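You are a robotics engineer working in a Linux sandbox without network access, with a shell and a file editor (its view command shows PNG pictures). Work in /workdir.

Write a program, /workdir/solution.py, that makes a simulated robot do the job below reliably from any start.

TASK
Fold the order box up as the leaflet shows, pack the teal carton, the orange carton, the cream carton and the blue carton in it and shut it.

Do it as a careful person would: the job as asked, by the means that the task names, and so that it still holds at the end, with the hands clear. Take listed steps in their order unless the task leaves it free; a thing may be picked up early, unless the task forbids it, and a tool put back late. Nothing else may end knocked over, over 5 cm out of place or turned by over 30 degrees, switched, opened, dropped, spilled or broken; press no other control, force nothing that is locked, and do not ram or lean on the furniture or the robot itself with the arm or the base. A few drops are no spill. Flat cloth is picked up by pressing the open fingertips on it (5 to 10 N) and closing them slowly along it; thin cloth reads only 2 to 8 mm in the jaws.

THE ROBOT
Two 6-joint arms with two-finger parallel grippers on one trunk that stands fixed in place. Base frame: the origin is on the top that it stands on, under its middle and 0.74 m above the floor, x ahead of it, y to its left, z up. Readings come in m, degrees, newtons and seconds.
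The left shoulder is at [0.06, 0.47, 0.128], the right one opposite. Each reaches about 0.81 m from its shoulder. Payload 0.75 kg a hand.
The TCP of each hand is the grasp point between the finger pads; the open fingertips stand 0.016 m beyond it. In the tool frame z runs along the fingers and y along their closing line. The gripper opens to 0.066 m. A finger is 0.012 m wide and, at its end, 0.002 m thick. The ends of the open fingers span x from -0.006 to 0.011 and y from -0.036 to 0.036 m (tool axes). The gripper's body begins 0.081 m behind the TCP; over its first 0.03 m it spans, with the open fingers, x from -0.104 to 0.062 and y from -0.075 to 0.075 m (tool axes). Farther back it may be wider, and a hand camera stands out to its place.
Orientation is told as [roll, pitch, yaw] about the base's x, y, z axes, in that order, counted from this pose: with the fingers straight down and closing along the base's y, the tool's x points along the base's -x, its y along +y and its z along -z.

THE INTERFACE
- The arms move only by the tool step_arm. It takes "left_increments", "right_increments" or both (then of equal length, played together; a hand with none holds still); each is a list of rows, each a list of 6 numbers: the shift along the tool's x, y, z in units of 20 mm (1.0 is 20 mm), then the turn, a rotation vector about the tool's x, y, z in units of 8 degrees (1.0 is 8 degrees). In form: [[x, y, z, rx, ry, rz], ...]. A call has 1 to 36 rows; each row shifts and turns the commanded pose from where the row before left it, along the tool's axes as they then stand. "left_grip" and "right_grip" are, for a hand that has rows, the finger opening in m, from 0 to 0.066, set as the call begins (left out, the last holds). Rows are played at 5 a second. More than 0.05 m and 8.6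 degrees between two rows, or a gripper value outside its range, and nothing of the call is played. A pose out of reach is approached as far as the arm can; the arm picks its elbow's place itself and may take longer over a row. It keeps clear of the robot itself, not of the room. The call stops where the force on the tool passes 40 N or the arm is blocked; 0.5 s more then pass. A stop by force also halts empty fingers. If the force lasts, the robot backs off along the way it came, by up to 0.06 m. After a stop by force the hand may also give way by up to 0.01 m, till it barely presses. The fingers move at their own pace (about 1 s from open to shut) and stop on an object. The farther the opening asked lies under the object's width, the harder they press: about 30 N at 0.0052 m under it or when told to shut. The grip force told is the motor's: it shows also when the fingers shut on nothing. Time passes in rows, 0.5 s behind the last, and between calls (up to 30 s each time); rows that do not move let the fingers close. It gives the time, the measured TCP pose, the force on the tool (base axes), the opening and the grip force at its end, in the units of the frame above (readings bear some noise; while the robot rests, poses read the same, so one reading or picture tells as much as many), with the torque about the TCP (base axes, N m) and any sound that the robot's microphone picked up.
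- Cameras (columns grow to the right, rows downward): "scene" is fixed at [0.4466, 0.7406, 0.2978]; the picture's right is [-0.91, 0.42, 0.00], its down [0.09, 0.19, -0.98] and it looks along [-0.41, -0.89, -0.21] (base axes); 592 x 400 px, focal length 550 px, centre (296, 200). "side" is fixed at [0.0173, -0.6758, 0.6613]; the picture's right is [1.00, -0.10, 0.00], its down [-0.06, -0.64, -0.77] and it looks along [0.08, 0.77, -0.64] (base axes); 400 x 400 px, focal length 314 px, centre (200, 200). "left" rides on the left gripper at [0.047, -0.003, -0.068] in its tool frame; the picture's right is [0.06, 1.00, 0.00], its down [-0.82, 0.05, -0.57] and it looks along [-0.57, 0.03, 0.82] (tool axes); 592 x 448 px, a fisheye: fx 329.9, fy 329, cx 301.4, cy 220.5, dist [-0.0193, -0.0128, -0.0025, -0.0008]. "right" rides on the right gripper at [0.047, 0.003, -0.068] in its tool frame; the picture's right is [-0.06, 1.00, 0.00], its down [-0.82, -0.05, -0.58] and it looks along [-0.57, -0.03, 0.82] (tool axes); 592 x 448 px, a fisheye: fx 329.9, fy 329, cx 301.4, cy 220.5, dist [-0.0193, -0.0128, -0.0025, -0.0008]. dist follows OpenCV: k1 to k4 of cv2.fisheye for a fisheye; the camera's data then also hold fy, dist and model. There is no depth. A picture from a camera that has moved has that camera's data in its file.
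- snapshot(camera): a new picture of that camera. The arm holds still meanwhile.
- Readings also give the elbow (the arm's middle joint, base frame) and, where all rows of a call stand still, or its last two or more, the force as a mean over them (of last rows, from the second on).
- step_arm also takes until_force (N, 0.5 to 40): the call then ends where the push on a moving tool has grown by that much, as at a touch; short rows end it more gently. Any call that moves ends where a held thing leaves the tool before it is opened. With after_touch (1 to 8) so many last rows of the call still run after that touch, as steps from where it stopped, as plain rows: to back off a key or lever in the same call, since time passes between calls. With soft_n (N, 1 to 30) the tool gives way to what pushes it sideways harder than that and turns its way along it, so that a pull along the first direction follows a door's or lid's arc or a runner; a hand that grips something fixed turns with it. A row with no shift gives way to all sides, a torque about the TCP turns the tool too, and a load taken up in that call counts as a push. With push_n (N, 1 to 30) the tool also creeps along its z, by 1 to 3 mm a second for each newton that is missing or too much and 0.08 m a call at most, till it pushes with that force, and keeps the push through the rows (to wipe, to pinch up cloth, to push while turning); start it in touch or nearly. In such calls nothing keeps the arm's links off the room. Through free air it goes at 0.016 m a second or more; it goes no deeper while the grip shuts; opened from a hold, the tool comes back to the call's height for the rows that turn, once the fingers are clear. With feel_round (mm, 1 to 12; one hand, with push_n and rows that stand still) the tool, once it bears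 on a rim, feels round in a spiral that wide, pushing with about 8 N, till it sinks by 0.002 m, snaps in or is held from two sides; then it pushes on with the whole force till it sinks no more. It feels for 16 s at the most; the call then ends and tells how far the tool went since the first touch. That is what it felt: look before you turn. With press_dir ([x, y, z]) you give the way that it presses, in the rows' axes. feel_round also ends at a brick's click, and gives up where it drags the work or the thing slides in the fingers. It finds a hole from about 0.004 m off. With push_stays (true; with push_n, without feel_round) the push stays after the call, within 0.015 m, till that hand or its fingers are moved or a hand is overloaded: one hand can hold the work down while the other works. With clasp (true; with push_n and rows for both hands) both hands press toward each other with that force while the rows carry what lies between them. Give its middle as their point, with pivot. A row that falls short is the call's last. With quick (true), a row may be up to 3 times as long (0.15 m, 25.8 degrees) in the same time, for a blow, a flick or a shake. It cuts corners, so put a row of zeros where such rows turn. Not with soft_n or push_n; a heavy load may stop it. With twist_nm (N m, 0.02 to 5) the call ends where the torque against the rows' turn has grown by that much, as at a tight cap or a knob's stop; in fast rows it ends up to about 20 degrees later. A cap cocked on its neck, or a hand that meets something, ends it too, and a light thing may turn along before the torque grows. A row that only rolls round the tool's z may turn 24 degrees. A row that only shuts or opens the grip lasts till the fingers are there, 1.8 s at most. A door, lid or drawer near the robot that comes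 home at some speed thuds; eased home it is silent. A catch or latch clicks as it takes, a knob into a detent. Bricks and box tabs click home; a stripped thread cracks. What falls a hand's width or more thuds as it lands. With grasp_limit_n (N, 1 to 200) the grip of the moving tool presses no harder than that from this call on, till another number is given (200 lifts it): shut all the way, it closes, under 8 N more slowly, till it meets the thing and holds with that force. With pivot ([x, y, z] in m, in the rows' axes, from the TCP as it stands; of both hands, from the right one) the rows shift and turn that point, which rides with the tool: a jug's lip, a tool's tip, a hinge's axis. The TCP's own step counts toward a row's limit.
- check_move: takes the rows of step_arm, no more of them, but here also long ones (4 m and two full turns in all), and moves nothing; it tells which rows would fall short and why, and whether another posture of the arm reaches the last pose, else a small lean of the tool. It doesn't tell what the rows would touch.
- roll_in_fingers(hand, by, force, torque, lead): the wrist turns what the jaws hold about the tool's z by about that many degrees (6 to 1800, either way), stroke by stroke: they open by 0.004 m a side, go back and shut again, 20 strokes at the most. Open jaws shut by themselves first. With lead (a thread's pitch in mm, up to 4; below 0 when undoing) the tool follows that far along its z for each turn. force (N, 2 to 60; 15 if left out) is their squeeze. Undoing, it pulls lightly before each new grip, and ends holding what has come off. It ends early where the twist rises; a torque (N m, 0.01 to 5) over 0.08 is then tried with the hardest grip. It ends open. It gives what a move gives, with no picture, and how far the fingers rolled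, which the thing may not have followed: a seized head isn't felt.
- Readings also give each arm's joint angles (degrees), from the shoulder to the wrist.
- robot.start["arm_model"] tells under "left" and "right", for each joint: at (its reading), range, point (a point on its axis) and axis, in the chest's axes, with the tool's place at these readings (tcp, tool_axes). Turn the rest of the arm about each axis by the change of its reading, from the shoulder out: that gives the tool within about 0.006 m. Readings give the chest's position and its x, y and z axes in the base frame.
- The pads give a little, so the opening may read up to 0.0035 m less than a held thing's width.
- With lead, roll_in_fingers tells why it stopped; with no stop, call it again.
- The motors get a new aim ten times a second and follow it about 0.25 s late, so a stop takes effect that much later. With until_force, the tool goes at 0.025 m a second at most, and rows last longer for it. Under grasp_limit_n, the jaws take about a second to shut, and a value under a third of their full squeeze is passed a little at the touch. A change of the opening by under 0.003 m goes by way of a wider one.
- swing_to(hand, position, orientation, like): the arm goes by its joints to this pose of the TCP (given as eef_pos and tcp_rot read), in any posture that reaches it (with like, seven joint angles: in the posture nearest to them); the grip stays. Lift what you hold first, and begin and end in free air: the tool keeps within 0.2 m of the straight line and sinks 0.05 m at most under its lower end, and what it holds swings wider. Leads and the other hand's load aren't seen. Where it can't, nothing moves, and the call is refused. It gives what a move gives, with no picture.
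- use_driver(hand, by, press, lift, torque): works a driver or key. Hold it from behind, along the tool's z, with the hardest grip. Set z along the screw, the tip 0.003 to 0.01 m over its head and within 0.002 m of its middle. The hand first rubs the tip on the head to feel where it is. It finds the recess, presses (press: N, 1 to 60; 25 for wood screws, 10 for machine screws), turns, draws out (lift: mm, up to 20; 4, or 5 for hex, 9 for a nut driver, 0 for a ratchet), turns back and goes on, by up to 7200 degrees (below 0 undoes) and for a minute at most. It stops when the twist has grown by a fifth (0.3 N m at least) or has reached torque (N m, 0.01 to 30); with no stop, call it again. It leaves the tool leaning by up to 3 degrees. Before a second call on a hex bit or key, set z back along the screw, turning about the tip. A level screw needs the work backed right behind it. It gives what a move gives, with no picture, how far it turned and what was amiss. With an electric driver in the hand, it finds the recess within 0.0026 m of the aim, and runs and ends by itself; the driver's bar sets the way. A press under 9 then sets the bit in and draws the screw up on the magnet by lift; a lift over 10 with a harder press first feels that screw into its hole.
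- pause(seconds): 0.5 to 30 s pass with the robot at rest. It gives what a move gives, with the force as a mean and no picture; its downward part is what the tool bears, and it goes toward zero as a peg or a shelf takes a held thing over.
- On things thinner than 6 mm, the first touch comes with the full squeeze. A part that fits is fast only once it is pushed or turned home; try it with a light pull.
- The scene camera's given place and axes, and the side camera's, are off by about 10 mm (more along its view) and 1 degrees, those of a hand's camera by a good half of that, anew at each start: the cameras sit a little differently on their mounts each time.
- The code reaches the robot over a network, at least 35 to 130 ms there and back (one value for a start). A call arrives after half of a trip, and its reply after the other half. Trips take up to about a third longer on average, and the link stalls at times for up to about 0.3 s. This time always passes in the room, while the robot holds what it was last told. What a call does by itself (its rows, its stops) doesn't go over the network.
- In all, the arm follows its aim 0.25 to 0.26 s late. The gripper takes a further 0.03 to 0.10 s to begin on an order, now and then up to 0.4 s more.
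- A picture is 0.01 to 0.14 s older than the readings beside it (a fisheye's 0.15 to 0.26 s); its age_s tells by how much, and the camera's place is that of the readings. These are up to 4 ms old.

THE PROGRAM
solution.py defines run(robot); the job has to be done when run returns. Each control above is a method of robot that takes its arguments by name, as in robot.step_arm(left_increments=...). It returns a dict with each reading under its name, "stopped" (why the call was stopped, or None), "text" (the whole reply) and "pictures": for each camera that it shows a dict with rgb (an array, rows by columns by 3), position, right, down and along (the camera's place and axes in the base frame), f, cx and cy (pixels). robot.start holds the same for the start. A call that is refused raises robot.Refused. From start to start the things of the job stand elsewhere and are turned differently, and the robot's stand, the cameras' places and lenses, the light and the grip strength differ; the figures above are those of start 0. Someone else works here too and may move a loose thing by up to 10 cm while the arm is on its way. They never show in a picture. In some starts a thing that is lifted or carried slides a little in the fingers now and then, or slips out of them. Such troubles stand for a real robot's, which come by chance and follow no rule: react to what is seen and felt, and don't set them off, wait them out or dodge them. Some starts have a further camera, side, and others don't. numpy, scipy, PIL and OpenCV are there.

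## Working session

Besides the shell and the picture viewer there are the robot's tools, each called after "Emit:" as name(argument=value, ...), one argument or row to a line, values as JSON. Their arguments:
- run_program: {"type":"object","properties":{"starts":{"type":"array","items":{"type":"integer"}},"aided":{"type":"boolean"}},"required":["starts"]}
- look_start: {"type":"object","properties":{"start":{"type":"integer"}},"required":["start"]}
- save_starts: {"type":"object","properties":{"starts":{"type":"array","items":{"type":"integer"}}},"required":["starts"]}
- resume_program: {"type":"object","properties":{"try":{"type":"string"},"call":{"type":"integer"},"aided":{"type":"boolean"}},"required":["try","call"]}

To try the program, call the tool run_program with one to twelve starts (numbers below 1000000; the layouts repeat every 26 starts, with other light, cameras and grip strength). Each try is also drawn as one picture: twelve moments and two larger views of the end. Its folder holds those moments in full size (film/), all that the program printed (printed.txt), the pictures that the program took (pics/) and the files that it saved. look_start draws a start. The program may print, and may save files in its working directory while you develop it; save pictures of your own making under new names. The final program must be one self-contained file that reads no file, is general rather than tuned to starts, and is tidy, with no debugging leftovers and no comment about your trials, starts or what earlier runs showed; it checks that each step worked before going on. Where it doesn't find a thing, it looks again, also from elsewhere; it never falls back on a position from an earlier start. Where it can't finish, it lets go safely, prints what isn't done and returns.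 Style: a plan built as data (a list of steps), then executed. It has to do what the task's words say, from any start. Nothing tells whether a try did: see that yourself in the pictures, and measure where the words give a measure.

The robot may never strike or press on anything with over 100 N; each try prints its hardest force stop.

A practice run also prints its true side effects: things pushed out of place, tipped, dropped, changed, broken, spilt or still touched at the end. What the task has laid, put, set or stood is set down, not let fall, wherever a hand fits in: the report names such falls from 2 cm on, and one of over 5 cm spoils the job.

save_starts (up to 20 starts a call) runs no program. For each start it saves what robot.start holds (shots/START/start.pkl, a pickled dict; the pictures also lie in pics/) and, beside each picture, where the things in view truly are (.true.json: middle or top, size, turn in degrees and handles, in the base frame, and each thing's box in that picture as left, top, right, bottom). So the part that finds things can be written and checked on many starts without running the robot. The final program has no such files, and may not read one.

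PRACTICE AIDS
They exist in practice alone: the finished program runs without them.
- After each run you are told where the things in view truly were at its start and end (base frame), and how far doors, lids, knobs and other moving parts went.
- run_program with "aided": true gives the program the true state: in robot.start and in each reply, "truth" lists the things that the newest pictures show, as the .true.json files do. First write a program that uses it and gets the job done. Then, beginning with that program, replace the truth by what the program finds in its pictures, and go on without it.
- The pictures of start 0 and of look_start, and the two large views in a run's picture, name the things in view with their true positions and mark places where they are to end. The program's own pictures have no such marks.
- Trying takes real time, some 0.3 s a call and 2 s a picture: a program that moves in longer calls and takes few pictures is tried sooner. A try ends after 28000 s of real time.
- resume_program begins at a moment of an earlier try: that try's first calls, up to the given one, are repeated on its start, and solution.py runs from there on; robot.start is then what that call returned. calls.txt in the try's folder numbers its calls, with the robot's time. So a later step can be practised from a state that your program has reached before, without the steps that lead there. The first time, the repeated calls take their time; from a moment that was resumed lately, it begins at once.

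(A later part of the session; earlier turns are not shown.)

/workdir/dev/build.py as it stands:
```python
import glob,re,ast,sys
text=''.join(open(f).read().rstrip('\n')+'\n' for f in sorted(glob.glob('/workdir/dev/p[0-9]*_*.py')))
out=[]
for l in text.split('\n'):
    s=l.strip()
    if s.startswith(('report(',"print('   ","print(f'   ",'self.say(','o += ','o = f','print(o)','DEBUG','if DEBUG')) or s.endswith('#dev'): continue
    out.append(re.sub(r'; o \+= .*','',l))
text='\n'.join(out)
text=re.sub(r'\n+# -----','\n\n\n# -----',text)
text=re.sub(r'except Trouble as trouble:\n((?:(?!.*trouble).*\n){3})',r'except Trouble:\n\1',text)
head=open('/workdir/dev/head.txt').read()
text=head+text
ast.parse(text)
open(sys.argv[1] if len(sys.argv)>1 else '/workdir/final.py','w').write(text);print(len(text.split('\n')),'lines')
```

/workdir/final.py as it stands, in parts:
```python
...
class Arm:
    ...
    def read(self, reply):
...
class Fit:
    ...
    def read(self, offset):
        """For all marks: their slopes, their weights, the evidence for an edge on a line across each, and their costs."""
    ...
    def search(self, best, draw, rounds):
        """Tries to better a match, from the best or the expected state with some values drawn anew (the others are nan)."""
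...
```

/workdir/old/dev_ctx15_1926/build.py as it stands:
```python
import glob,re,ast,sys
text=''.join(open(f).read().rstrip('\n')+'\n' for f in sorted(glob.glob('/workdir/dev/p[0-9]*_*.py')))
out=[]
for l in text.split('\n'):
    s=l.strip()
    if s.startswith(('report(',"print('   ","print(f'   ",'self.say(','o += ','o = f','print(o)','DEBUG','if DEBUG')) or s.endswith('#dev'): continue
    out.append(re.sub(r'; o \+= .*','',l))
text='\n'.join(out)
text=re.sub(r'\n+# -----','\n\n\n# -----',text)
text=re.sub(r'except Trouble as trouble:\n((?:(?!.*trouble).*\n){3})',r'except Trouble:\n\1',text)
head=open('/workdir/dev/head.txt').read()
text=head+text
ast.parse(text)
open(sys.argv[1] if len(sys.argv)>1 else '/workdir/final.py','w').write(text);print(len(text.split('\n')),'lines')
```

Emit:
resume_program(
  try="064_start15",
  call=261,
  aided=true,
)

```text
start 15: the program ran to its end; ended at 1351 s after 534 calls; force stops 0; side effects: none; picture: runs/065_start15/film.png
truly, at the start (base frame, m): order box middle [0.189, 0.057, 0.002], turned -104.0 degrees; teal carton middle [0.08, -0.203, 0.014], turned -98.0 degrees; order box inside top [0.19, 0.056, 0.003], turned -104.0 degrees; orange carton middle [0.064, -0.281, 0.013], turned -104.0 degrees; cream carton middle [0.171, -0.221, 0.013], turned -104.0 degrees; blue carton middle [0.156, -0.3, 0.014], turned -98.0 degrees; order box left back ear middle [0.311, 0.15, 0.002], turned to 0.0 degrees (shut 90.0, open 0.0); picking tray middle [0.119, -0.252, 0.006], turned -101.0 degrees; order box left side middle [0.218, 0.174, 0.002], turned to 0.0 degrees (shut 90.0, open 0.0); order box leaflet middle [0.58, 0.132, 0.133], turned -82.0 degrees; order box left lid wing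 middle [0.399, 0.117, 0.002], turned to 0.0 degrees (shut 90.0, open 0.0); order box left front ear middle [0.124, 0.198, 0.002], turned to -0.0 degrees (shut 90.0, open 0.0); order box right lid wing middle [0.345, -0.096, 0.002], turned to 0.0 degrees (shut 90.0, open 0.0)
truly, at the end (base frame, m): order box middle [0.307, 0.002, 0.002], turned 10.0 degrees; teal carton middle [0.08, -0.203, 0.014], turned -98.0 degrees; order box inside top [0.306, 0.003, 0.003], turned 10.0 degrees; orange carton middle [0.064, -0.281, 0.013], turned -104.0 degrees; cream carton middle [0.171, -0.221, 0.013], turned -104.0 degrees; blue carton middle [0.156, -0.3, 0.014], turned -98.0 degrees; order box lid flap middle [0.262, 0.268, 0.03], turned to 0.3 degrees (shut 90.0, open 0.0); order box lid middle [0.276, 0.184, 0.018], turned to -1.5 degrees (shut 90.0, open 0.0); order box right lid wing middle [0.384, 0.205, 0.019], turned to 0.2 degrees (shut 90.0, open 0.0); picking tray middle [0.119, -0.252, 0.006], turned -101.0 degrees; order box left lid wing middle [0.167, 0.169, 0.019], turned to 0.2 degrees (shut 90.0, open 0.0); order box back wall middle [0.291, 0.096, 0.005], turned to 9.3 degrees (shut 90.0, open 0.0); order box wall top middle [0.318, -0.066, 0.05], turned to 89.8 degrees (shut 90.0, open 0.0); order box left front ear middle [0.251, -0.077, 0.026], turned to 89.6 degrees (shut 90.0, open 0.0); order box right back ear middle [0.364, 0.083, 0.026], turned to 85.4 degrees (shut 90.0, open 0.0); order box front wall middle [0.319, -0.069, 0.026], turned to 89.4 degrees (shut 90.0, open 0.0)
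truly, parts that move: order box left back ear turns from 90 (shut) to 0 (open) degrees: 0 at the start, -59 to 157.8 on the way, 85.7 at the end; order box left side turns from 90 (shut) to 0 (open) degrees: 0 at the start, 0 to 154.7 on the way, 89.4 at the end; order box left lid wing turns from 90 (shut) to 0 (open) degrees: 0 at the start, 0 to 0.5 on the way, 0.2 at the end; order box left front ear turns from 90 (shut) to 0 (open) degrees: -0 at the start, -59.1 to 157.9 on the way, 89.6 at the end; order box right lid wing turns from 90 (shut) to 0 (open) degrees: 0 at the start, 0 to 0.4 on the way, 0.2 at the end; order box right back ear turns from 90 (shut) to 0 (open) degrees: 0 at the start, -51.7 to 158.3 on the way, 85.4 at the end; order box right side turns from 90 (shut) to 0 (open) degrees: 0 at the start, 0 to 152.6 on the way, 89.4 at the end; order box front wall turns from 90 (shut) to 0 (open) degrees: -0 at the start, -0.2 to 90.6 on the way, 89.4 at the end
-61 -66  50] e[-0.8  2.7 -2.3] F[-1 -2 29] w0.0 g21.7 | r at[ 27 -70  11] e[-0.5  0.7 -3.7] F[2 1 6] w9.1 g6.1 box [0.306, 0.003, 0.002] 9.0 t0 lbe=86 ls=89 lfe=90 rbe=85 rs=89 fw=90 wt=89 iw=92 bw=9 rfe=90 l=-2?
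757 press l at[-60 -64  50] e[-0.   0.4 -2.3] F[ 0 -3 29] w0.0 g21.6 | r at[ 26 -71  11] e[-1.4 -0.1 -3.6] F[-3 -3  6] w8.7 g13.9 box [0.305, 0.002, 0.002] 10.0 t0 lbe=86 ls=89 lfe=90 rbe=85 rs=89 fw=90 wt=90 iw=91 bw=9 rfe=90 l=-2?
758 limit 10 l at[-60 -64  50] e[-0.   0.4 -2.3] F[ 0 -2 28] w0.0 g21.8 | r at[ 26 -71  11] e[-1.4 -0.1 -3.8] F[-7 -6  4] w8.7 g9.4 box [0.305, 0.002, 0.002] 10.0 t0 lbe=86 ls=89 lfe=90 rbe=85 rs=89 fw=90 wt=90 iw=91 bw=9 rfe=90 l=-2?
759 limit 6 l at[-60 -64  50] e[ 0.1  0.5 -2.3] F[ 0 -3 29] w0.0 g21.9 | r at[ 26 -71  11] e[-1.6 -0.2 -4. ] F[-6 -6  5] w9.1 g6.0 box [0.305, 0.001, 0.002] 10.0 t0 lbe=86 ls=89 lfe=90 rbe=85 rs=89 fw=90 wt=90 iw=90 bw=9 rfe=90 l=-2?
762 press l at[-59 -69  50] e[ 0.5  1.6 -2.2] F[ 0 -6 30] w0.0 g20.7 | r at[ 28 -71  12] e[-0.2 -0.3 -3.1] F[2 1 7] w8.7 g14.1 box [0.307, 0.002, 0.002] 9.0 t0 lbe=86 ls=89 lfe=90 rbe=85 rs=89 fw=90 wt=91 iw=90 bw=9 rfe=90 l=-2?
763 limit 10 l at[-59 -69  50] e[ 0.7  1.8 -2.4] F[-1 -5 30] w0.0 g21.6 | r at[ 28 -71  12] e[-0.2 -0.3 -3.1] F[2 1 9] w8.7 g9.2 box [0.307, 0.002, 0.002] 9.0 t0 lbe=86 ls=89 lfe=90 rbe=85 rs=89 fw=90 wt=91 iw=90 bw=9 rfe=90 l=-2?
764 limit 6 l at[-59 -69  50] e[ 0.8  1.6 -2.3] F[ 0 -4 31] w0.0 g21.6 | r at[ 27 -71  12] e[-0.4 -0.5 -3.3] F[2 0 7] w9.1 g6.7 box [0.307, 0.002, 0.002] 9.0 t0 lbe=86 ls=89 lfe=90 rbe=85 rs=89 fw=90 wt=91 iw=90 bw=9 rfe=90 l=-2?
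766 open l at[-59 -70  50] e[ 1.   0.8 -1.3] F[ -1 -10  32] w0.0 g21.5 | r at[ 26 -71  16] e[-1.3 -0.6 -1.4] F[ 0  0 -5] w55.5 g0.1 box [0.307, 0.002, 0.002] 9.0 t1 lbe=86 ls=89 lfe=90 rbe=85 rs=89 fw=90 wt=91 iw=89 bw=9 rfe=90 l=-2?
   look 0 [67.99  1.93 77.8 ] False False
   look 1 [172.05   2.09 160.78] True True
   see780 look sh2.09 am161 e(-0.1,1.1,-0.2)
## 780 t=1332 cpu=224 roll the inner wall into its slots box [0.307, 0.002, 0.002] 10.0 t0 lbe=86 ls=89? lfe=90 rbe=85? rs=89? fw=89 wt=90 iw=89? bw=9 rfe=90? l=-2
   look 0 [94.01  2.19 79.74] True True
   see783 look sh2.19 am80 e(-0.4,1.0,-0.2)
   look 0 [94.34  2.19 79.96] True True
   see786 look sh2.19 am80 e(-0.4,0.9,-0.2) left front ear:83/90
STATE 786
STATE 786
GAVE UP it does not work
## 795 t=1351 cpu=226 END box [0.307, 0.002, 0.002] 10.0 t0 lbe=86? ls=89? lfe=90 rbe=85 rs=89? fw=89 wt=90 iw=89? bw=9 rfe=90? l=-2
```

```bash
cd /workdir; grep -v "^ *[0-9]* \(press\|limit\|roll\|wiggle\|under\|up\|home\|landed\|open\)" runs/065_start15/printed.txt | cut -c1-230 | head -90
```

```text
   look 0 [100.25   2.08  93.91] True False
   look 1 [200.19   2.08 187.18] True False
   see269 look sh2.08 am187 e(0.0,0.3,-0.1)
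   use room 19 l c0 [ 98 104  34] z[-0.  0. -1.] x[0. 1. 0.] q5 63 || r c1 [-50   0   3] z[ 0.   0.3 -1. ] x[ 1. -0. -0.] q5 46
   see272 glance sh2.16 am45 e(0.1,0.6,-0.0) right front ear:83/90
   see278 glance sh2.07 am54 e(1.6,-0.6,0.3)
280 ear l at[83 36 35] e[-2.2  1.1  0.5] F[-7 14  0] w1.9 g29.9 | r at[-53   1   3] e[-1.   1.  -0.1] F[ 0  2 16] w0.0 g21.5 box [0.242, 0.027, 0.002] 9.0 t0 lbe=86 ls=89 lfe=90 rbe=157 rs=89 fw=89 wt=88 iw=91 rfe=90
   look 0 [95.    2.19 80.67] True True
   see287 look sh2.19 am81 e(0.0,1.0,-0.1) left front ear:82/90 right front ear:83/90
## 287 t=544 cpu=142 turn the right back ear in box [0.243, 0.026, 0.002] 9.0 t0 lbe=86 ls=89 lfe=90 rbe=86 rs=89 fw=89 wt=88 iw=91 rfe=90
STATE 287
   look 0 [98.73  2.23 81.08] True True
   see290 look sh2.23 am81 e(0.1,0.9,-0.2) left front ear:82/90 right front ear:83/90
   shift [239.  26.] 9 -> [360. -80.] 60 6
   use room 20 r c0 [-97 -20  28] z[ 0.  0. -1.] x[ 0. -1.  0.] q5 56
   see293 glance sh1.94 am54 e(-0.1,1.8,0.0) left front ear:82/90
   look 0 [71.66  2.04 74.86] True True
   see300 look sh2.04 am75 e(2.1,-0.4,0.8) left front ear:83/90
   use room 20 r c1 [-96 -20  28] z[ 0.   0.3 -1. ] x[-0.   1.   0.3] q5 63 || l c3 [15 88  3] z[-0.  -0.3 -1. ] x[-0.  -1.   0.3] q5 54
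   see303 glance sh2.15 am54 e(2.2,-0.2,0.7) left front ear:83/90
   see308 glance sh1.68 am35 e(-0.2,0.7,0.6) left front ear:83/90
   see311 glance sh1.68 am35 e(-0.4,0.7,0.6) left front ear:83/90
314 tip 2 l at[14 88  4] e[-2.8  0.2 -0.2] F[-4 -6 24] w0.0 g23.5 | r at[-96  10  74] e[ 0.8 -0.  -1.3] F[12 -2 -6] w1.9 g29.9 box [0.354, -0.074, 0.04] 59.0 t33 lbe=86 ls=89 lfe=90 rbe=86 rs=89 fw=89 wt=88 iw=91 bw=32 rfe=90?
316 back l at[14 89  4] e[-2.7  0.5 -0.4] F[-3 -4 24] w0.0 g23.3 | r at[-97 -11  47] e[-0.2  1.4 -0.5] F[-5  2 -1] w1.9 g30.3 box [0.362, -0.079, 0.016] 59.0 t12 lbe=86 ls=89 lfe=90 rbe=86 rs=89 fw=89 wt=88 iw=91 bw=12 rfe=90?
   look 0 [79.19  1.96 84.3 ] True True
   see321 look sh1.96 am84 e(2.2,0.2,0.3) left front ear:83/90
## 321 t=592 cpu=144 crease the back wall box [0.364, -0.08, 0.002] 59.0 t0 lbe=86 ls=89 lfe=90 rbe=86 rs=89 fw=89 wt=88 iw=91 bw=12 rfe=90?
   look 0 [73.63  1.88 84.17] True True
   look 1 [145.46   2.02 144.26] True True
   see331 look sh2.02 am144 e(1.3,0.4,0.3) left front ear:83/90
   look 0 [68.06  2.15 60.5 ] True True
   see334 look sh2.15 am60 e(1.5,0.6,0.4) left front ear:83/90
   look 0 [67.4   2.13 60.72] True True
   see337 look sh2.13 am61 e(1.7,0.7,0.4) left front ear:83/90
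   shift [360. -79.] 59 -> [340. -40.] 20 4
   use room 20 r c0 [-97 -20  28] z[ 0.  0. -1.] x[0. 1. 0.] q5 57
   see340 glance sh1.66 am33 e(1.3,1.0,0.4) left front ear:83/90
   look 0 [28.24  1.85 33.64] True True
   see347 look sh1.85 am34 e(0.1,2.4,-0.0) left front ear:83/90
   use room 16 r c2 [  30 -109   46] z[ 0.   0.7 -0.7] x[-1. -0. -0.] q5 61 || l c7 [-35   3   3] z[-0.  -0.5 -0.9] x[ 1. -0. -0.] q5 28 || l c8 [-60 -66  54] z[ 0.5 -0.5 -0.8] x[-0.7 -0.7 -0. ] q5 54
   see351 glance sh2.18 am37 e(0.7,1.1,0.0) left front ear:83/90
   see357 glance sh1.73 am37 e(0.8,1.6,0.0) left front ear:83/90 right front ear:83/90
   see375 glance sh1.99 am34 e(0.9,0.5,0.2) left front ear:83/90 right front ear:83/90
   look 0 [64.    2.04 65.68] False True
   look 1 [151.38   2.11 138.88] True True
   see410 look sh2.11 am139 e(0.8,1.0,0.2)
## 410 t=736 cpu=163 roll the inner wall into its slots box [0.346, -0.039, 0.002] 19.0 t0 lbe=86 ls=89 lfe=90 rbe=86? rs=89? fw=89? wt=87 iw=92? bw=10 rfe=90? l=-1
   look 0 [83.53  2.22 69.5 ] True True
   see413 look sh2.22 am70 e(0.7,1.3,0.2)
   look 0 [83.21  2.21 69.46] True True
   see416 look sh2.21 am69 e(0.6,1.3,0.2)
   use room 16 r c2 [  30 -109   46] z[ 0.   0.7 -0.7] x[-1. -0. -0.] q5 60 || l c7 [-35   3   3] z[-0.  -0.5 -0.9] x[ 1. -0. -0.] q5 29 || l c8 [-60 -66  54] z[ 0.5 -0.5 -0.8] x[-0.7 -0.7 -0. ] q5 53
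   see419 glance sh2.22 am39 e(1.5,0.2,0.1)
   see425 glance sh1.77 am42 e(1.6,1.2,0.1) right front ear:83/90
   see444 glance sh1.89 am37 e(0.8,0.2,0.2) left front ear:83/90 right front ear:83/90
   look 0 [60.08  2.06 61.56] True True
   see470 look sh2.06 am62 e(0.4,1.0,0.5)
## 470 t=829 cpu=167 roll the inner wall into its slots box [0.349, -0.037, 0.002] 18.0 t0 lbe=86 ls=89 lfe=90 rbe=86 rs=89 fw=89 wt=87 iw=92 bw=10 rfe=90 l=-1?
   look 0 [62.86  2.   63.58] True True
   see473 look sh2.00 am64 e(0.7,0.8,0.5)
   look 0 [68.26  2.02 68.22] True True
   see476 look sh2.02 am68 e(0.7,0.8,0.5)
   shift [346. -37.] 18 -> [300. -40.] 20 2
   use room 20 r c0 [-97 -20  28] z[ 0.  0. -1.] x[0. 1. 0.] q5 59
   see482 glance sh1.85 am33 e(-0.0,2.0,0.6)
   look 0 [27.59  1.86 32.65] True True
   see489 look sh1.86 am33 e(-0.2,1.5,0.7)
   use room 19 r c2 [  30 -109   46] z[ 0.   0.7 -0.7] x[-1. -0. -0.] q5 56 || l c11 [-35  16   3] z[-0.  -0.3 -1. ] x[ 1. -0. -0.] q5 49 || l c8 [-60 -66  54] z[ 0.5 -0.5 -0.8] x[-0.7 -0.7 -0. ] q5 55
   see493 glance sh2.20 am34 e(0.3,0.5,0.5)
   see498 glance sh1.67 am38 e(0.9,1.2,0.6) right front ear:83/90
   see517 glance sh1.89 am37 e(0.6,0.8,1.0) right front ear:83/90
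   look 0 [69.65  2.16 64.54] True True
   see543 look sh2.16 am65 e(0.5,0.8,-0.1)
## 543 t=948 cpu=179 roll the inner wall into its slots box [0.307, -0.037, 0.002] 19.0 t0 lbe=86 ls=89 lfe=90 rbe=86 rs=89 fw=89 wt=88 iw=91 bw=10 rfe=90 l=-1?
   look 0 [66.67  2.05 64.55] True True
   see546 look sh2.05 am65 e(0.5,0.8,-0.1)
   look 0 [62.63  1.99 64.63] True True
   see549 look sh1.99 am65 e(0.6,0.5,-0.1)
   shift [304. -37.] 19 -> [300.   0.] 30 2
   use room 20 r c0 [-97 -20  28] z[ 0.  0. -1.] x[0. 1. 0.] q5 59
   see556 glance sh1.86 am33 e(0.4,1.7,-0.1)
   look 0 [23.83  1.75 32.94] True True
   see563 look sh1.75 am33 e(0.3,1.9,0.6)
   use room 19 r c2 [  30 -109   46] z[ 0.   0.7 -0.7] x[-1. -0. -0.] q5 65 || l c11 [-35  16   3] z[-0.  -0.3 -1. ] x[ 1. -0. -0.] q5 46 || l c8 [-60 -66  54] z[ 0.5 -0.5 -0.8] x[-0.7 -0.7 -0. ] q5 60
   see567 glance sh2.16 am34 e(0.2,0.8,0.3)
   see572 glance sh1.64 am37 e(1.1,1.4,0.5) right front ear:83/90
   see591 glance sh1.96 am37 e(1.2,-0.0,-0.1) right front ear:83/90
   look 0 [60.71  2.02 64.26] False True
   look 1 [154.19   2.08 145.78] True True
   see626 look sh2.08 am146 e(0.4,1.0,0.7)
```

```bash
cd /workdir
python3 dev/build.py; cat > tmp/unused.py <<'EOF'
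import ast,collections,re
src=open('/workdir/final.py').read();t=ast.parse(src)
loads=collections.Counter();attrs=collections.Counter();astore=collections.Counter()
for n in ast.walk(t):
    if isinstance(n,ast.Name) and isinstance(n.ctx,ast.Load): loads[n.id]+=1
    if isinstance(n,ast.Attribute): (attrs if isinstance(n.ctx,ast.Load) else astore)[n.attr]+=1
    if isinstance(n,ast.Constant) and isinstance(n.value,str): attrs[n.value]+=1
for n in t.body:
    if isinstance(n,(ast.Import,ast.ImportFrom)):
        for a in n.names:
            if not loads[(a.asname or a.name).split('.')[0]]: print('import',a.name)
    if isinstance(n,(ast.FunctionDef,ast.ClassDef)) and not loads[n.name]: print('top',n.name)
    if isinstance(n,ast.Assign):
        for x in ast.walk(n):
            if isinstance(x,ast.Name) and isinstance(x.ctx,ast.Store) and not loads[x.id]: print('const',x.id)
    if isinstance(n,ast.ClassDef):
        for m in n.body:
            if isinstance(m,ast.FunctionDef) and not m.name.startswith('__') and not attrs[m.name]: print('method',n.name,m.name)
for a in astore:
    if not attrs[a]: print('attr',a)
for f in ast.walk(t):
    if isinstance(f,ast.FunctionDef):
        L={x.id for x in ast.walk(f) if isinstance(x,ast.Name) and isinstance(x.ctx,ast.Load)}
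        S={x.id for x in ast.walk(f) if isinstance(x,ast.Name) and isinstance(x.ctx,ast.Store)}
        A={a.arg for a in f.args.args+f.args.kwonlyargs}
        u=[x for x in (S|A)-L if not x.startswith('_') and x!='self']
        if u: print('local',f.name,f.lineno,u)
import builtins
defined=set(dir(builtins))|{x.id for x in ast.walk(t) if isinstance(x,ast.Name) and isinstance(x.ctx,ast.Store)}|{x.name for x in ast.walk(t) if isinstance(x,(ast.FunctionDef,ast.ClassDef,ast.ExceptHandler))}|{x.arg for x in ast.walk(t) if isinstance(x,ast.arg)}|{(a.asname or a.name).split('.')[0] for x in ast.walk(t) if isinstance(x,(ast.Import,ast.ImportFrom)) for a in x.names}
print('undefined',[k for k in loads if k not in defined])
for i,l in enumerate(src.split('\n'),1):
    if len(l)>140: print('long',i,len(l))
    if re.search(r'print\(|open\(|pickle|truth|\bdev\b|TODO|trial',l): print('>>',i,l.strip()[:150])
EOF
python3 tmp/unused.py; head -40 final.py
```

```text
2324 lines
const HALF_WIDTH
const HALF_DEPTH
const OUTLINE_ON_CARD
const CUT_ON_CARD
local edge_height 1290 ['point']
local fold_flap 1972 ['name']
undefined []
long 287 141
long 1174 155
long 1378 147
long 1502 142
long 1924 145
>> 2239 print(f"{step.words}: {trouble}")
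long 2293 142
>> 2322 print(f"Stopped: {trouble}. Not done: {', '.join(step.words for step in plan) if plan else 'the whole job'}.")
"""Folds the order box up, packs the four cartons in it and shuts it.

The hand cameras find the box and the cartons by their edges. The plan (make_plan) is a list of steps; for each, the box is moved
to where both hands have room, the step is done, and the cameras check its result before the next one begins.
"""
import collections
import contextlib
import copy
import itertools
import re

import numpy as np
import cv2
from scipy.ndimage import gaussian_filter, map_coordinates, maximum_filter, maximum_filter1d, minimum_filter
from scipy.optimize import least_squares
from scipy.spatial import cKDTree
from scipy.spatial.transform import Rotation

HANDS = ("left", "right")
DOWN = np.diag([-1.0, 1.0, -1.0])
UP = np.array([0.0, 0.0, 1.0])
TIP = np.array([0.0038, 0.0, 0.016])  # middle of the fingertips, in the tool frame
OPEN = 0.066


class Trouble(Exception):
    """A step that cannot be finished."""


class Moved(Trouble):
    """A thing that is no longer where a step was planned for it."""


class Barred(Trouble):
    """A place that an arm does not get to."""


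# ---------------------------------------------------------------- geometry

def turn(axis, angle):
```

```bash
cd /workdir; grep -n "#" final.py | cut -c1-190
```

```text
22:TIP = np.array([0.0038, 0.0, 0.016])  # middle of the fingertips, in the tool frame
38:# ---------------------------------------------------------------- geometry
129:# ---------------------------------------------------------------- arms
131:JOINTS = [0, 1, 3, 4, 5, 6]  # the third reading is no joint
152:        self.way, self.load = np.zeros(6), np.zeros((0, 3))  # way: how each joint moved last; load: points round a thing in the hand
286:# For each joint: friction, friction per N m, sag per N m and a constant.
289:STIFFNESS = np.array([95.0, 250.0, 240.0, 70.0, 80.0, 40.0])  # N m per radian
290:# Joint offsets, the camera's shift and turn on its mount, flex per N m, play, and the shift of the arm's foot.
405:# ---------------------------------------------------------------- the box
406:# Box frame: the origin lies under the middle of the floor, u (x) runs to the box's right, v (y) toward its lid.
408:CARD, SPACING = 0.003, 0.003  # the card's thickness; the distance between marks on an edge
458:        self.turns = np.eye(len(panels), dtype=bool)  # for each panel, the creases that move it
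506:# The cartons: length, width and height, and the place of each in the box.
510:# Their tints: red and blue against green, the spread of these, and by how much being brighter than the ground counts.
517:# ---------------------------------------------------------------- seeing
744:# ---------------------------------------------------------------- fitting things to their edges
746:REACH = 36  # pixels that are searched on either side of a mark
748:NUDGE = np.r_[0.0012, 0.0012, 0.0013, np.radians([0.3] * 3)]  # how far a camera may be from where it is reckoned to be
750:# The kinds of marks: what a step down and a step up in whiteness count there, and what it costs if there is neither.
935:# ---------------------------------------------------------------- room to move
954:GUARD = 0.057  # radius round a forearm that the robot keeps the other arm out of
1008:        self.barred = []  # arms, and poses that have proved bad for them
1013:            mast = [np.where(points[..., 2] > 0.014, gaps_to_rod(points, *rod), 1) for rod in MAST]  # flat card slides under it
1061:        lever = np.abs((box @ self.P[:, 1] - arm.shoulder) @ np.cross(UP, box.R @ self.push))  # the first joint is the softest
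1119:        if self.fetching:  # the hand has to get at the tray, and from there to the box without climbing over the lid
1140:# The box has to be moved about for the hands to get at it. Its stations lie on a grid of x, y and yaw; costs are in seconds.
1176:        self.effort = 1 if angles["left side"] > 50 else 3  # the flat blank is harder to move
1204:# ---------------------------------------------------------------- ways to place the hands (box frame)
1370:# While the rear finger stands behind the raised front wall, the other one rolls the inner wall over the ears.
1371:# Height of the rear fingertip, the hand's lean and its opening.
1459:RAISING = [(4, 0), (45, 0), (90, 0), (90, 25)]  # angles of the back wall and the lid
1474:CLOSING = [(30, 0), (60, 0), (90, 0), (90, 40), (90, 64), (90, 78)]  # angles of the back wall and the lid
1475:# Place (v, z) of the fingers whose flank stands against the front wall at first and then turns the flap in, and its overhang.
1478:TAPER = {0: 23, 180: 23, 90: 12, -90: 19}  # of the shut fingers' flank that faces the box, by the hand's spin
1507:# ---------------------------------------------------------------- the hands
1521:        self.kept = {}  # for the holding hand, the box's pose as that hand has seen it
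1627:# ---------------------------------------------------------------- the eyes
1629:# Lookouts of the hands: x, y toward the arm's own side, z, heading from straight across, lean and spin.
1809:# ---------------------------------------------------------------- the job
1848:            if route and np.all(np.less(self.box.gap(route[-1]), np.multiply((0.003, 1.2), count + 1))):  # as near as it gets
2054:            if lean > 20 and arm.tip.p[2] > pose.p[2] + 0.007:  # the fingertip is stuck in the crease
2089:            if self.rig.clicks == clicks and arm.squeeze > 10:  # stalled jaws ease only when told to open
2273:# ---------------------------------------------------------------- the plan
2275:# A step has a name, a task that tells how the hands can do it, an action with its settings, the angles that it leaves, the least
2276:# that will do, and the earlier steps whose results it may upset.
```

```bash
cd /workdir; grep -n "HALF_WIDTH\|HALF_DEPTH\|OUTLINE_ON_CARD\|CUT_ON_CARD" dev/p*.py; sed -n '286,290p;1174p;1288,1295p;1378p;1502p;1924p;2293p' final.py; sed -n 744,760p final.py; cat dev/head.txt; head -14 dev/p1_base.py
```

```text
dev/p3_box.py:6:HALF_WIDTH, HALF_DEPTH, WALL = 0.0965, 0.0715, 0.048
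dev/p4b_edges.py:10:CUT, OUTLINE, OUTLINE_ON_CARD, CUT_OUTLINE, CUT_ON_CARD, FAINT = range(6)
# For each joint: friction, friction per N m, sag per N m and a constant.
TRAILING = np.radians([[0.28, 0, 0, 0], [0.3, 0.05, -0.12, 0], [0.38, 0.03, -0.14, 0], [0.12, 0, -0.3, 0], [0.12, 0, 0, 0], [0.28, 0, 0, 0]])
TRAILING_SPREAD = np.radians([[0.12, 0.02, sag, 0.2] for sag in (0, 0.05, 0.06, 0.2, 0.2, 0)])
STIFFNESS = np.array([95.0, 250.0, 240.0, 70.0, 80.0, 40.0])  # N m per radian
# Joint offsets, the camera's shift and turn on its mount, flex per N m, play, and the shift of the arm's foot.
        self.toll = np.interp(over_stations(lambda box: room.for_box(box, self.points, self.borne)), [0, 0.005, 0.012, 0.024, 0.044], [400, 30, 4, 1.5, 0])


def edge_height(name, angles):
    """How high a panel's free edge stands over the table."""
    _, point, axis, outline = PANELS[name]
    farthest = outline[(outline @ np.cross(UP, axis)[:2]).argmax()]
    return (panel_poses(angles)[name] @ [*farthest, 0])[2]

    return (crease_frame("front") @ rear_finger(*on_arc(angle, radius, behind), lean, spin, OPEN, arc_force(angle, 0, newtons))).shifted([u, 0, 0])
        stops.append(Reach([poses[0].shifted([0, -0.025, 0.05])] + poses, 0.0, abs(style[0]) / 6000 + 0.003 * (style[1] == -90), style=style))
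        self.move({arm: [at(0, rise), at(-0.003, 0.06), work.poses[0]]}, pace=0.015, grip={arm: min(arm.width + 0.005, OPEN)}, grasp_limit_n=200)
             for name, top, seconds, rest, least in (("flap", 116, 1, 60, 48), ("left wing", 160, 6, 90, 82), ("right wing", 160, 6, 90, 82))]
# ---------------------------------------------------------------- fitting things to their edges

REACH = 36  # pixels that are searched on either side of a mark
ACROSS = np.arange(-REACH, REACH + 1, dtype=np.float32)
NUDGE = np.r_[0.0012, 0.0012, 0.0013, np.radians([0.3] * 3)]  # how far a camera may be from where it is reckoned to be

# The kinds of marks: what a step down and a step up in whiteness count there, and what it costs if there is neither.
CUT, OUTLINE, OUTLINE_ON_CARD, CUT_OUTLINE, CUT_ON_CARD, FAINT = range(6)
WORTH = np.float32([[1, 0, 0.37], [1, 0.25, 0.38], [0.7, 0.4, 0.19], [0.2, 0.65, 0.17], [0, 0.75, 0.22], [0.5, 0.55, 0.17]])

Match = collections.namedtuple("Match", "score share amount offset normal")


def dot(a, b):
    return np.einsum("...i,...i", a, b)


"""Folds the order box up, packs the four cartons in it and shuts it.

The hand cameras find the box and the cartons by their edges. The plan (make_plan) is a list of steps; for each, the box is moved
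to where both hands have room, the step is done, and the cameras check its result before the next one begins.
"""
import collections
import contextlib
import copy
import itertools
import re

import numpy as np
import cv2
from scipy.ndimage import gaussian_filter, map_coordinates, maximum_filter, maximum_filter1d, minimum_filter
from scipy.optimize import least_squares
from scipy.spatial import cKDTree
from scipy.spatial.transform import Rotation

HANDS = ("left", "right")
```

```bash
cd /workdir; cat dev/p8_eyes.py dev/p7_hands.py
```

```text
# ---------------------------------------------------------------- the eyes

# Lookouts of the hands: x, y toward the arm's own side, z, heading from straight across, lean and spin.
OVERVIEWS = [(0.2, 0.25, 0.22, 0, 0, 0), (0.27, 0.24, 0.25, -30, 0, 0), (0.19, 0.27, 0.25, 35, 0, 0)]
SIGHTINGS = [(0.22, 0.15, 0.1, 0, 0, 0), (0.24, 0.16, 0.06, 0, 30, 0), (0.23, 0.15, 0.1, 0, 30, 55), (0.19, 0.15, 0.1, 0, 0, -50),
             (0.21, 0.15, 0.1, 0, 30, -70), (0.22, 0.16, 0.12, 0, -10, 40)]


class Eyes(Hands):
    """Finding things and keeping track of them."""

    def views(self, arms):
        """Pictures of hand cameras, taken once the arms have come to rest."""
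        self.rig.pause(0.5)
        for arm in arms:
            if arm is not self.holder:
                arm.learn_trailing()
        return [View(self.rig.picture(arm.name), arm, self.other(arm)) for arm in arms]

    @staticmethod
    def lookout(arm, x, y, z, heading, lean=0, spin=0):
        side = np.sign(arm.shoulder[1])
        return Pose([x, y * side, z], hand_rot((heading - 90) * side, lean, spin * side))

    def survey(self):
        """Finds the flat blank and what stands round it, and learns the arms' errors."""
        for arm in self.arms:
            self.rig.sync(arm)
        for overview in OVERVIEWS:
            self.rig.move({arm: [self.lookout(arm, *overview)] for arm in self.arms}, grip=dict.fromkeys(self.arms, OPEN), pace=0.03)
            views = self.views(self.arms)
            self.box = find_blank(views)
            if self.box and self.learn_errors(views):
                self.find_room(views)
                return
        raise Trouble("the flat order box is not to be seen")

    def learn_errors(self, views):
        """Looks at the blank from many sides; tells whether these sightings agree."""
        sightings, tips = [], {arm: [] for arm in self.arms}

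        def add(views):
            for view in views:
                fit, tip = fit_flat(view, self.box), fingertips_in_camera(view)
                sightings.extend([(view, *fit)] if fit else [])
                tips[view.arm].extend([tip] if tip is not None else [])

        add(views)
        self.box, _ = calibrate(self.arms, sightings, tips, self.box)
        middle = np.clip((self.box @ [0, (0.21 - self.box.p[0]) / self.box.R[0, 1], 0])[1], -0.07, 0.07)
        for sighting in SIGHTINGS:
            try:
                self.rig.move({arm: [self.lookout(arm, *sighting).shifted([0, middle, 0])] for arm in self.arms}, pace=0.03)
                add(self.views(self.arms))
            except Trouble as trouble:
                print('   skipped', trouble)
                for arm in self.arms:
                    self.rig.sync(arm)
        self.box, misses = calibrate(self.arms, sightings, tips, self.box)
        print('   misses', misses, np.array([s[0].share for s in sightings]))
        agreeing = [view.arm for (view, *_), miss in zip(sightings, misses) if miss < 5]
        return all(agreeing.count(arm) >= 5 and tips[arm] for arm in self.arms)

    def find_room(self, views):
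        """Finds the tray with the cartons, the table's edge beyond the blank's front and the leaflet beyond its lid."""
        way, flat = np.sign(self.box.R[0, 1]), list(panel_blocks(self.box, {}).values())
        self.rig.move({arm: [self.lookout(arm, 0.2, 0.23, 0.2, 0), self.lookout(arm, 0.18 + 0.1 * way, 0.23, 0.2, 70 * way)]
                       for arm in self.arms}, pace=0.03)
        ahead = self.views(self.arms)
        leaflet = find_leaflet(ahead, self.box, way)
        self.room = Room([leaflet], (-1, 1))
        for more in itertools.chain([views + ahead], self.overviews()):
            tray = find_thing(TRAY, more, flat)
            if tray:
                break
        else:
            raise Trouble("the tray is not to be seen")
        tray = (tray, np.array([-0.087, -0.102, -CARD]), np.array([0.087, 0.102, 0.021]))
        edge = find_table_edge(views, self.box.p[0], -way, flat + [tray])
        self.room = Room([tray, leaflet], sorted((edge, way)))
        self.packer = "left" if tray[0].p[1] > 0 else "right"
        print('   room', tray[0].p * 1e3, tray[0].yaw, edge)

    def overviews(self, middle=0.0):
        """Views from one pair of lookouts after the other."""
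        for overview in OVERVIEWS:
            for arm in sorted(self.arms, key=lambda each: -each.tip.p[2]):
                with contextlib.suppress(Trouble):
                    tip = self.lookout(arm, *overview).shifted([0, middle, 0])
                    self.travel(arm, tip, arm.joints_along(tip)[0])
                    self.open_wide(arm)
            yield self.views(self.arms)

    def views_of_tray(self):
        """Views from one lookout above the tray after the other, then from farther off."""
        arm = self.rig.arms[self.packer]
        for heading in (0, 45, -45):
            with contextlib.suppress(Trouble):
                tip = self.lookout(arm, 0, 0, 0.12, heading)
                tip = tip.shifted(self.room.tray.p + 0.08 * tip.R[:, 0])
                self.travel(arm, tip, arm.joints_along(tip)[0], tip @ BODY)
                self.open_wide(arm)
                yield self.views([arm])
        yield from self.overviews()

    def open_wide(self, arm):
        """Takes empty fingers out of their camera's view."""
        if arm.width < OPEN - 0.004 and not len(arm.load):
            self.rig.move({arm: [arm.goal] * 3}, grip={arm: OPEN})

    def fit_box(self, views, loose, reach):
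        """Fits the box to views. The loose creases may stand anyhow, and the box up to some distance from where it was."""
        state, floor = box_state(self.box, self.angles), 6 if self.angles["floor"] else 0.2
        spread = np.r_[0.004, 0.004, 1e-5, 1.5, floor, [15 if name in loose else 2 for name in CREASES]]
        free = np.r_[[False] * 5, [name in loose for name in CREASES]]
        low, high = (np.r_[state[:5], [ends.get(name.split()[-1], usual) for name in CREASES]]
                     for ends, usual in (({"ear": -45}, -3), ({"top": 92, "inner": 125}, 100)))

        def draw(random):
            chance, drawn = random.random(len(state)), np.where(free, random.uniform(low, high), state + random.normal(0, 14, len(state)))
            drawn[(chance > np.where(free, 0.55, 0.1)) | (np.arange(len(state)) < 5)] = np.nan
            if chance[0] < (0.7 if reach > 0.02 else 0.25):
                drawn[:4] = state[:4] + random.uniform(-1, 1, 4) * [1, 1, 0, 300] * reach * random.uniform(0.3, 1)
            return drawn

        cartons = [block for name, pose in self.cartons.items() for block in SHAPES[name].blocks([pose])]
        fit = Fit(BOX, views, state, spread, cartons)
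        match = fit.search(fit.settle(), draw, int(8 + 25 * min(len(loose), 4) + 3000 * max(reach - 0.015, 0)))
        return fit, match

    def is_packed(self, name):
        return name in self.cartons and np.all(np.abs(self.box.inv() @ self.cartons[name].p) < [0.08, 0.055, 0.03])

    def place_box(self, box):
        """Takes note of where the box is; the cartons in it have come along."""
        self.cartons.update({name: box @ self.box.inv() @ pose for name, pose in self.cartons.items() if self.is_packed(name)})
        self.box = box

    def take_over(self, fit, match):
        x, y, _, yaw, _, *angles = fit.state(match)
        self.place_box(on_table(x, y, yaw))
        self.angles.update(zip(CREASES, angles))
        if self.angles["front"] > 80 and self.angles["top"] + self.angles["inner"] > 150:
            self.angles.update(roll_state(90, 180))

    def glance(self, arm, loose=()):
        """Looks at the box from where a hand is, for that hand. The holding hand goes on by what it has seen itself."""
        fit, match = self.fit_box(self.views([arm]), loose, 0.012)
        if match.share < 0.9 and match.amount > 10:
            raise Moved("the box does not look as it should")
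        self.kept = {} if arm is self.holder else {self.holder: self.kept.get(self.holder, self.box)}
        self.take_over(fit, match)

    def look(self, arms, loose=(), wanted=None):
        """Looks at the box from where the hands are, and from elsewhere if that leaves doubt or does not show the wanted angles."""
        views, wanted, self.kept = [], wanted or {}, {}
        sums = [np.r_[np.zeros(5), [name in names.split(" + ") for name in CREASES]] for names in wanted]
        for count, more in enumerate(itertools.chain([self.views(arms)], self.overviews(np.clip(self.box.p[1], -0.06, 0.06)))):
            views += more
            fit, match = self.fit_box(views, loose, 0.015)
            if match.share < 1.65:
                fit, match = max((fit, match), self.fit_box(views, loose, 0.05 + 0.06 * count), key=lambda pair: pair[1].score)
            clear = max(fit.doubt(match, np.eye(4)[i]) for i in (0, 1)) < 0.003 and all(fit.doubt(match, each) < 4 for each in sums)
            shown = all(fit.state(match) @ each >= least for each, least in zip(sums, wanted.values()))
            print('   look', count, np.array(match[:3]), clear, shown)
            if clear and (shown or count) and match.share > (1.9 if wanted else 1.7) - 0.22 * count:
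                return self.take_over(fit, match)
        raise Trouble("the box is not to be made out")

    def find_carton(self, name, arm=None):
        """Looks for a carton from where a hand is, or else from above the tray, and then also for those that are yet to be packed."""
        expected, views = self.cartons.pop(name, None), []
        others = [*panel_blocks(self.box, self.angles).values()]
        for more in itertools.chain([self.views([arm])] if arm else [], self.views_of_tray()):
            views += more
            pose = find_thing(SHAPES[name], views, others, expected)
            if pose:
                for other in [] if arm else list(CARTONS)[list(CARTONS).index(name) + 1:]:
                    self.cartons.pop(other, None)
                    if seen := find_thing(SHAPES[other], views, others):
                        self.cartons[other] = seen
                self.cartons[name] = pose
                return pose
        raise Trouble(f"the {name} carton is not to be seen")


# ---------------------------------------------------------------- the hands

DETOURS = sorted((np.array([x * far, y * far, z]) for x, y in itertools.product((0, 1, -1), repeat=2)
                  for far, z in ((0.04, 0.05), (0.08, 0.08), (0.13, 0.1), (0.05, 0.15))), key=np.linalg.norm)


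class Hands:
    """Travel, holding and the other moves that all steps share."""

    def __init__(self, robot):
        self.rig = Rig(robot)
        self.arms = list(self.rig.arms.values())
        self.box, self.angles, self.cartons, self.room, self.holder = None, dict.fromkeys(PANELS, 0.0), {}, None, None
        self.chosen = []
        self.kept = {}  # for the holding hand, the box's pose as that hand has seen it

    def move(self, paths, **options):
        """Leads the arms through poses of the box frame."""
        self.rig.move({arm: [self.kept.get(arm, self.box) @ pose for pose in path] for arm, path in paths.items()}, **options)

    def other(self, arm):
        return self.arms[arm is self.arms[0]]

    def choose(self, task, box=None):
        self.chosen = task.choose(self.arms, box or self.box, self.room)
        return self.chosen

    @staticmethod
    def points_of(arm):
        return arm_points(arm, arm.q, arm.tip, arm.width, GUARD - 0.003)

    def find_way(self, arm, tip, q):
        """Stops of a free way to a pose of the base frame: direct, or by a place above or beside one of its ends or both."""
        blocks, others = panel_blocks(self.box, self.angles).values(), cKDTree(self.points_of(self.other(arm)))

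        def room_at(joints):
            points = np.vstack([arm_points(arm, q, arm.true_tool(q, arm.way) @ Pose(TIP), arm.width) for q in joints])
            return min(others.query(points, distance_upper_bound=ROOMY)[0].min() - 0.004, points[:, 2].min(),
                       self.room.gaps(points).min(), *(gaps_to_block(points, *block).min() for block in blocks))

        def is_free(a, b):
            count = 3 + int(np.abs(b - a).max() / 0.13 + np.abs(b - a)[:3].max() / 0.05)
            return room_at(np.linspace(a, b, count)[1:-1]) > wanted

        def places_near(end, seed):
            for detour in DETOURS:
                with contextlib.suppress(Trouble):
                    joints = arm.joints_for(end.shifted(detour), seed, arm.way)
                    if room_at([joints]) > 0.008 and is_free(seed, joints):
                        yield end.shifted(detour), joints

        wanted = np.clip(0.7 * room_at([arm.q, q]), 0.001, 0.008)
        if is_free(arm.q, q):
            return [(tip, q)]
        outward, inward = [], []
        for first, last in itertools.zip_longest(places_near(arm.tip, arm.q), places_near(tip, q)):
            ways = [[stop] for stop in (last, first) if stop]
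            outward += [first] if first else []
            ways += [[stop, last] for stop in outward[-4:] if last] + [[first, stop] for stop in inward[-3:] if first]
            inward += [last] if last else []
            for stops in ways:
                joints = [arm.q] + [stop[1] for stop in stops] + [q]
                if all(is_free(a, b) for a, b in zip(joints[len(stops) - 1:], joints[len(stops):3])):
                    return stops + [(tip, q)]
        return None

    def travel(self, arm, tip, q, needs=None):
        """Swings an arm to a pose of the base frame. The other arm makes way for this, and for the points needed afterward."""
        other = self.other(arm)
        stops = self.find_way(arm, tip, q)
        crowded = needs is not None and gap_between(needs, self.points_of(other)) < 0.014
        if (crowded or not stops) and needs is not None and other is not self.holder:
            self.park(other)
            stops = self.find_way(arm, tip, q)
        if not stops:
            raise Barred(f"the {arm.name} arm finds no free way")
        for stop in stops:
            self.rig.swing(arm, *stop)

    def park(self, arm):
        tip = parking_place(arm)
        if arm.goal.gap(tip)[0] > 0.01:
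            self.travel(arm, tip, arm.joints_along(tip)[0])

    def lift(self, arm, by=HOVER, **options):
        here = arm.goal.pressing(0)
        self.rig.move({arm: [here, here.shifted(UP * by)]}, pace=0.03, **options)

    def land(self, arm, path, **options):
        """Comes down gently on the last pose of a path; returns how much higher than that it has come to rest."""
        end = path[-1]
        self.move({arm: path[:-1] + [end.shifted(UP * z) for z in (0.016, 0.008, 0.004, 0.001)] + [end.shifted(UP * -0.002).pressing(1)]},
                  pace=0.015, **options)
        return arm.tip.p[2] - (self.box @ end).p[2]

    def let_go(self):
        """Takes the holding hand off the box."""
        arm, self.holder = self.holder, None
        if arm.width > 0.0008:
            self.rig.move({arm: [arm.goal.pressing(0)] * 2}, grip={arm: 0.03}, grasp_limit_n=200)
        self.lift(arm)

    def withdraw(self, arm):
        """Takes a hand back along its fingers from whatever it touches; tells whether it has come free."""
        here = arm.tip
        apart = (here.p - self.other(arm).tip.p) * [1, 1, 0]
        if arm.width < 0.015 and len(arm.load):
            arm.load = arm.load[:0]
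        if arm.width > 0.0008 and not len(arm.load):
            with contextlib.suppress(Trouble):
                self.rig.move({arm: [here] * 3}, grip={arm: min(2 * arm.width + 0.012, OPEN)}, grasp_limit_n=200)
        for away in (0.02 * UP - 0.05 * here.R[:, 2], 0.06 * UP, 0.04 * (UP + apart / np.linalg.norm(apart)), 0.02 * UP):
            with contextlib.suppress(Trouble):
                if here.p[2] < 0.16:
                    self.rig.move({arm: [here] * bool(arm.goal.push.any()) + [here.shifted(away)]})
                self.rig.sync(arm)
                return True
        return False
```

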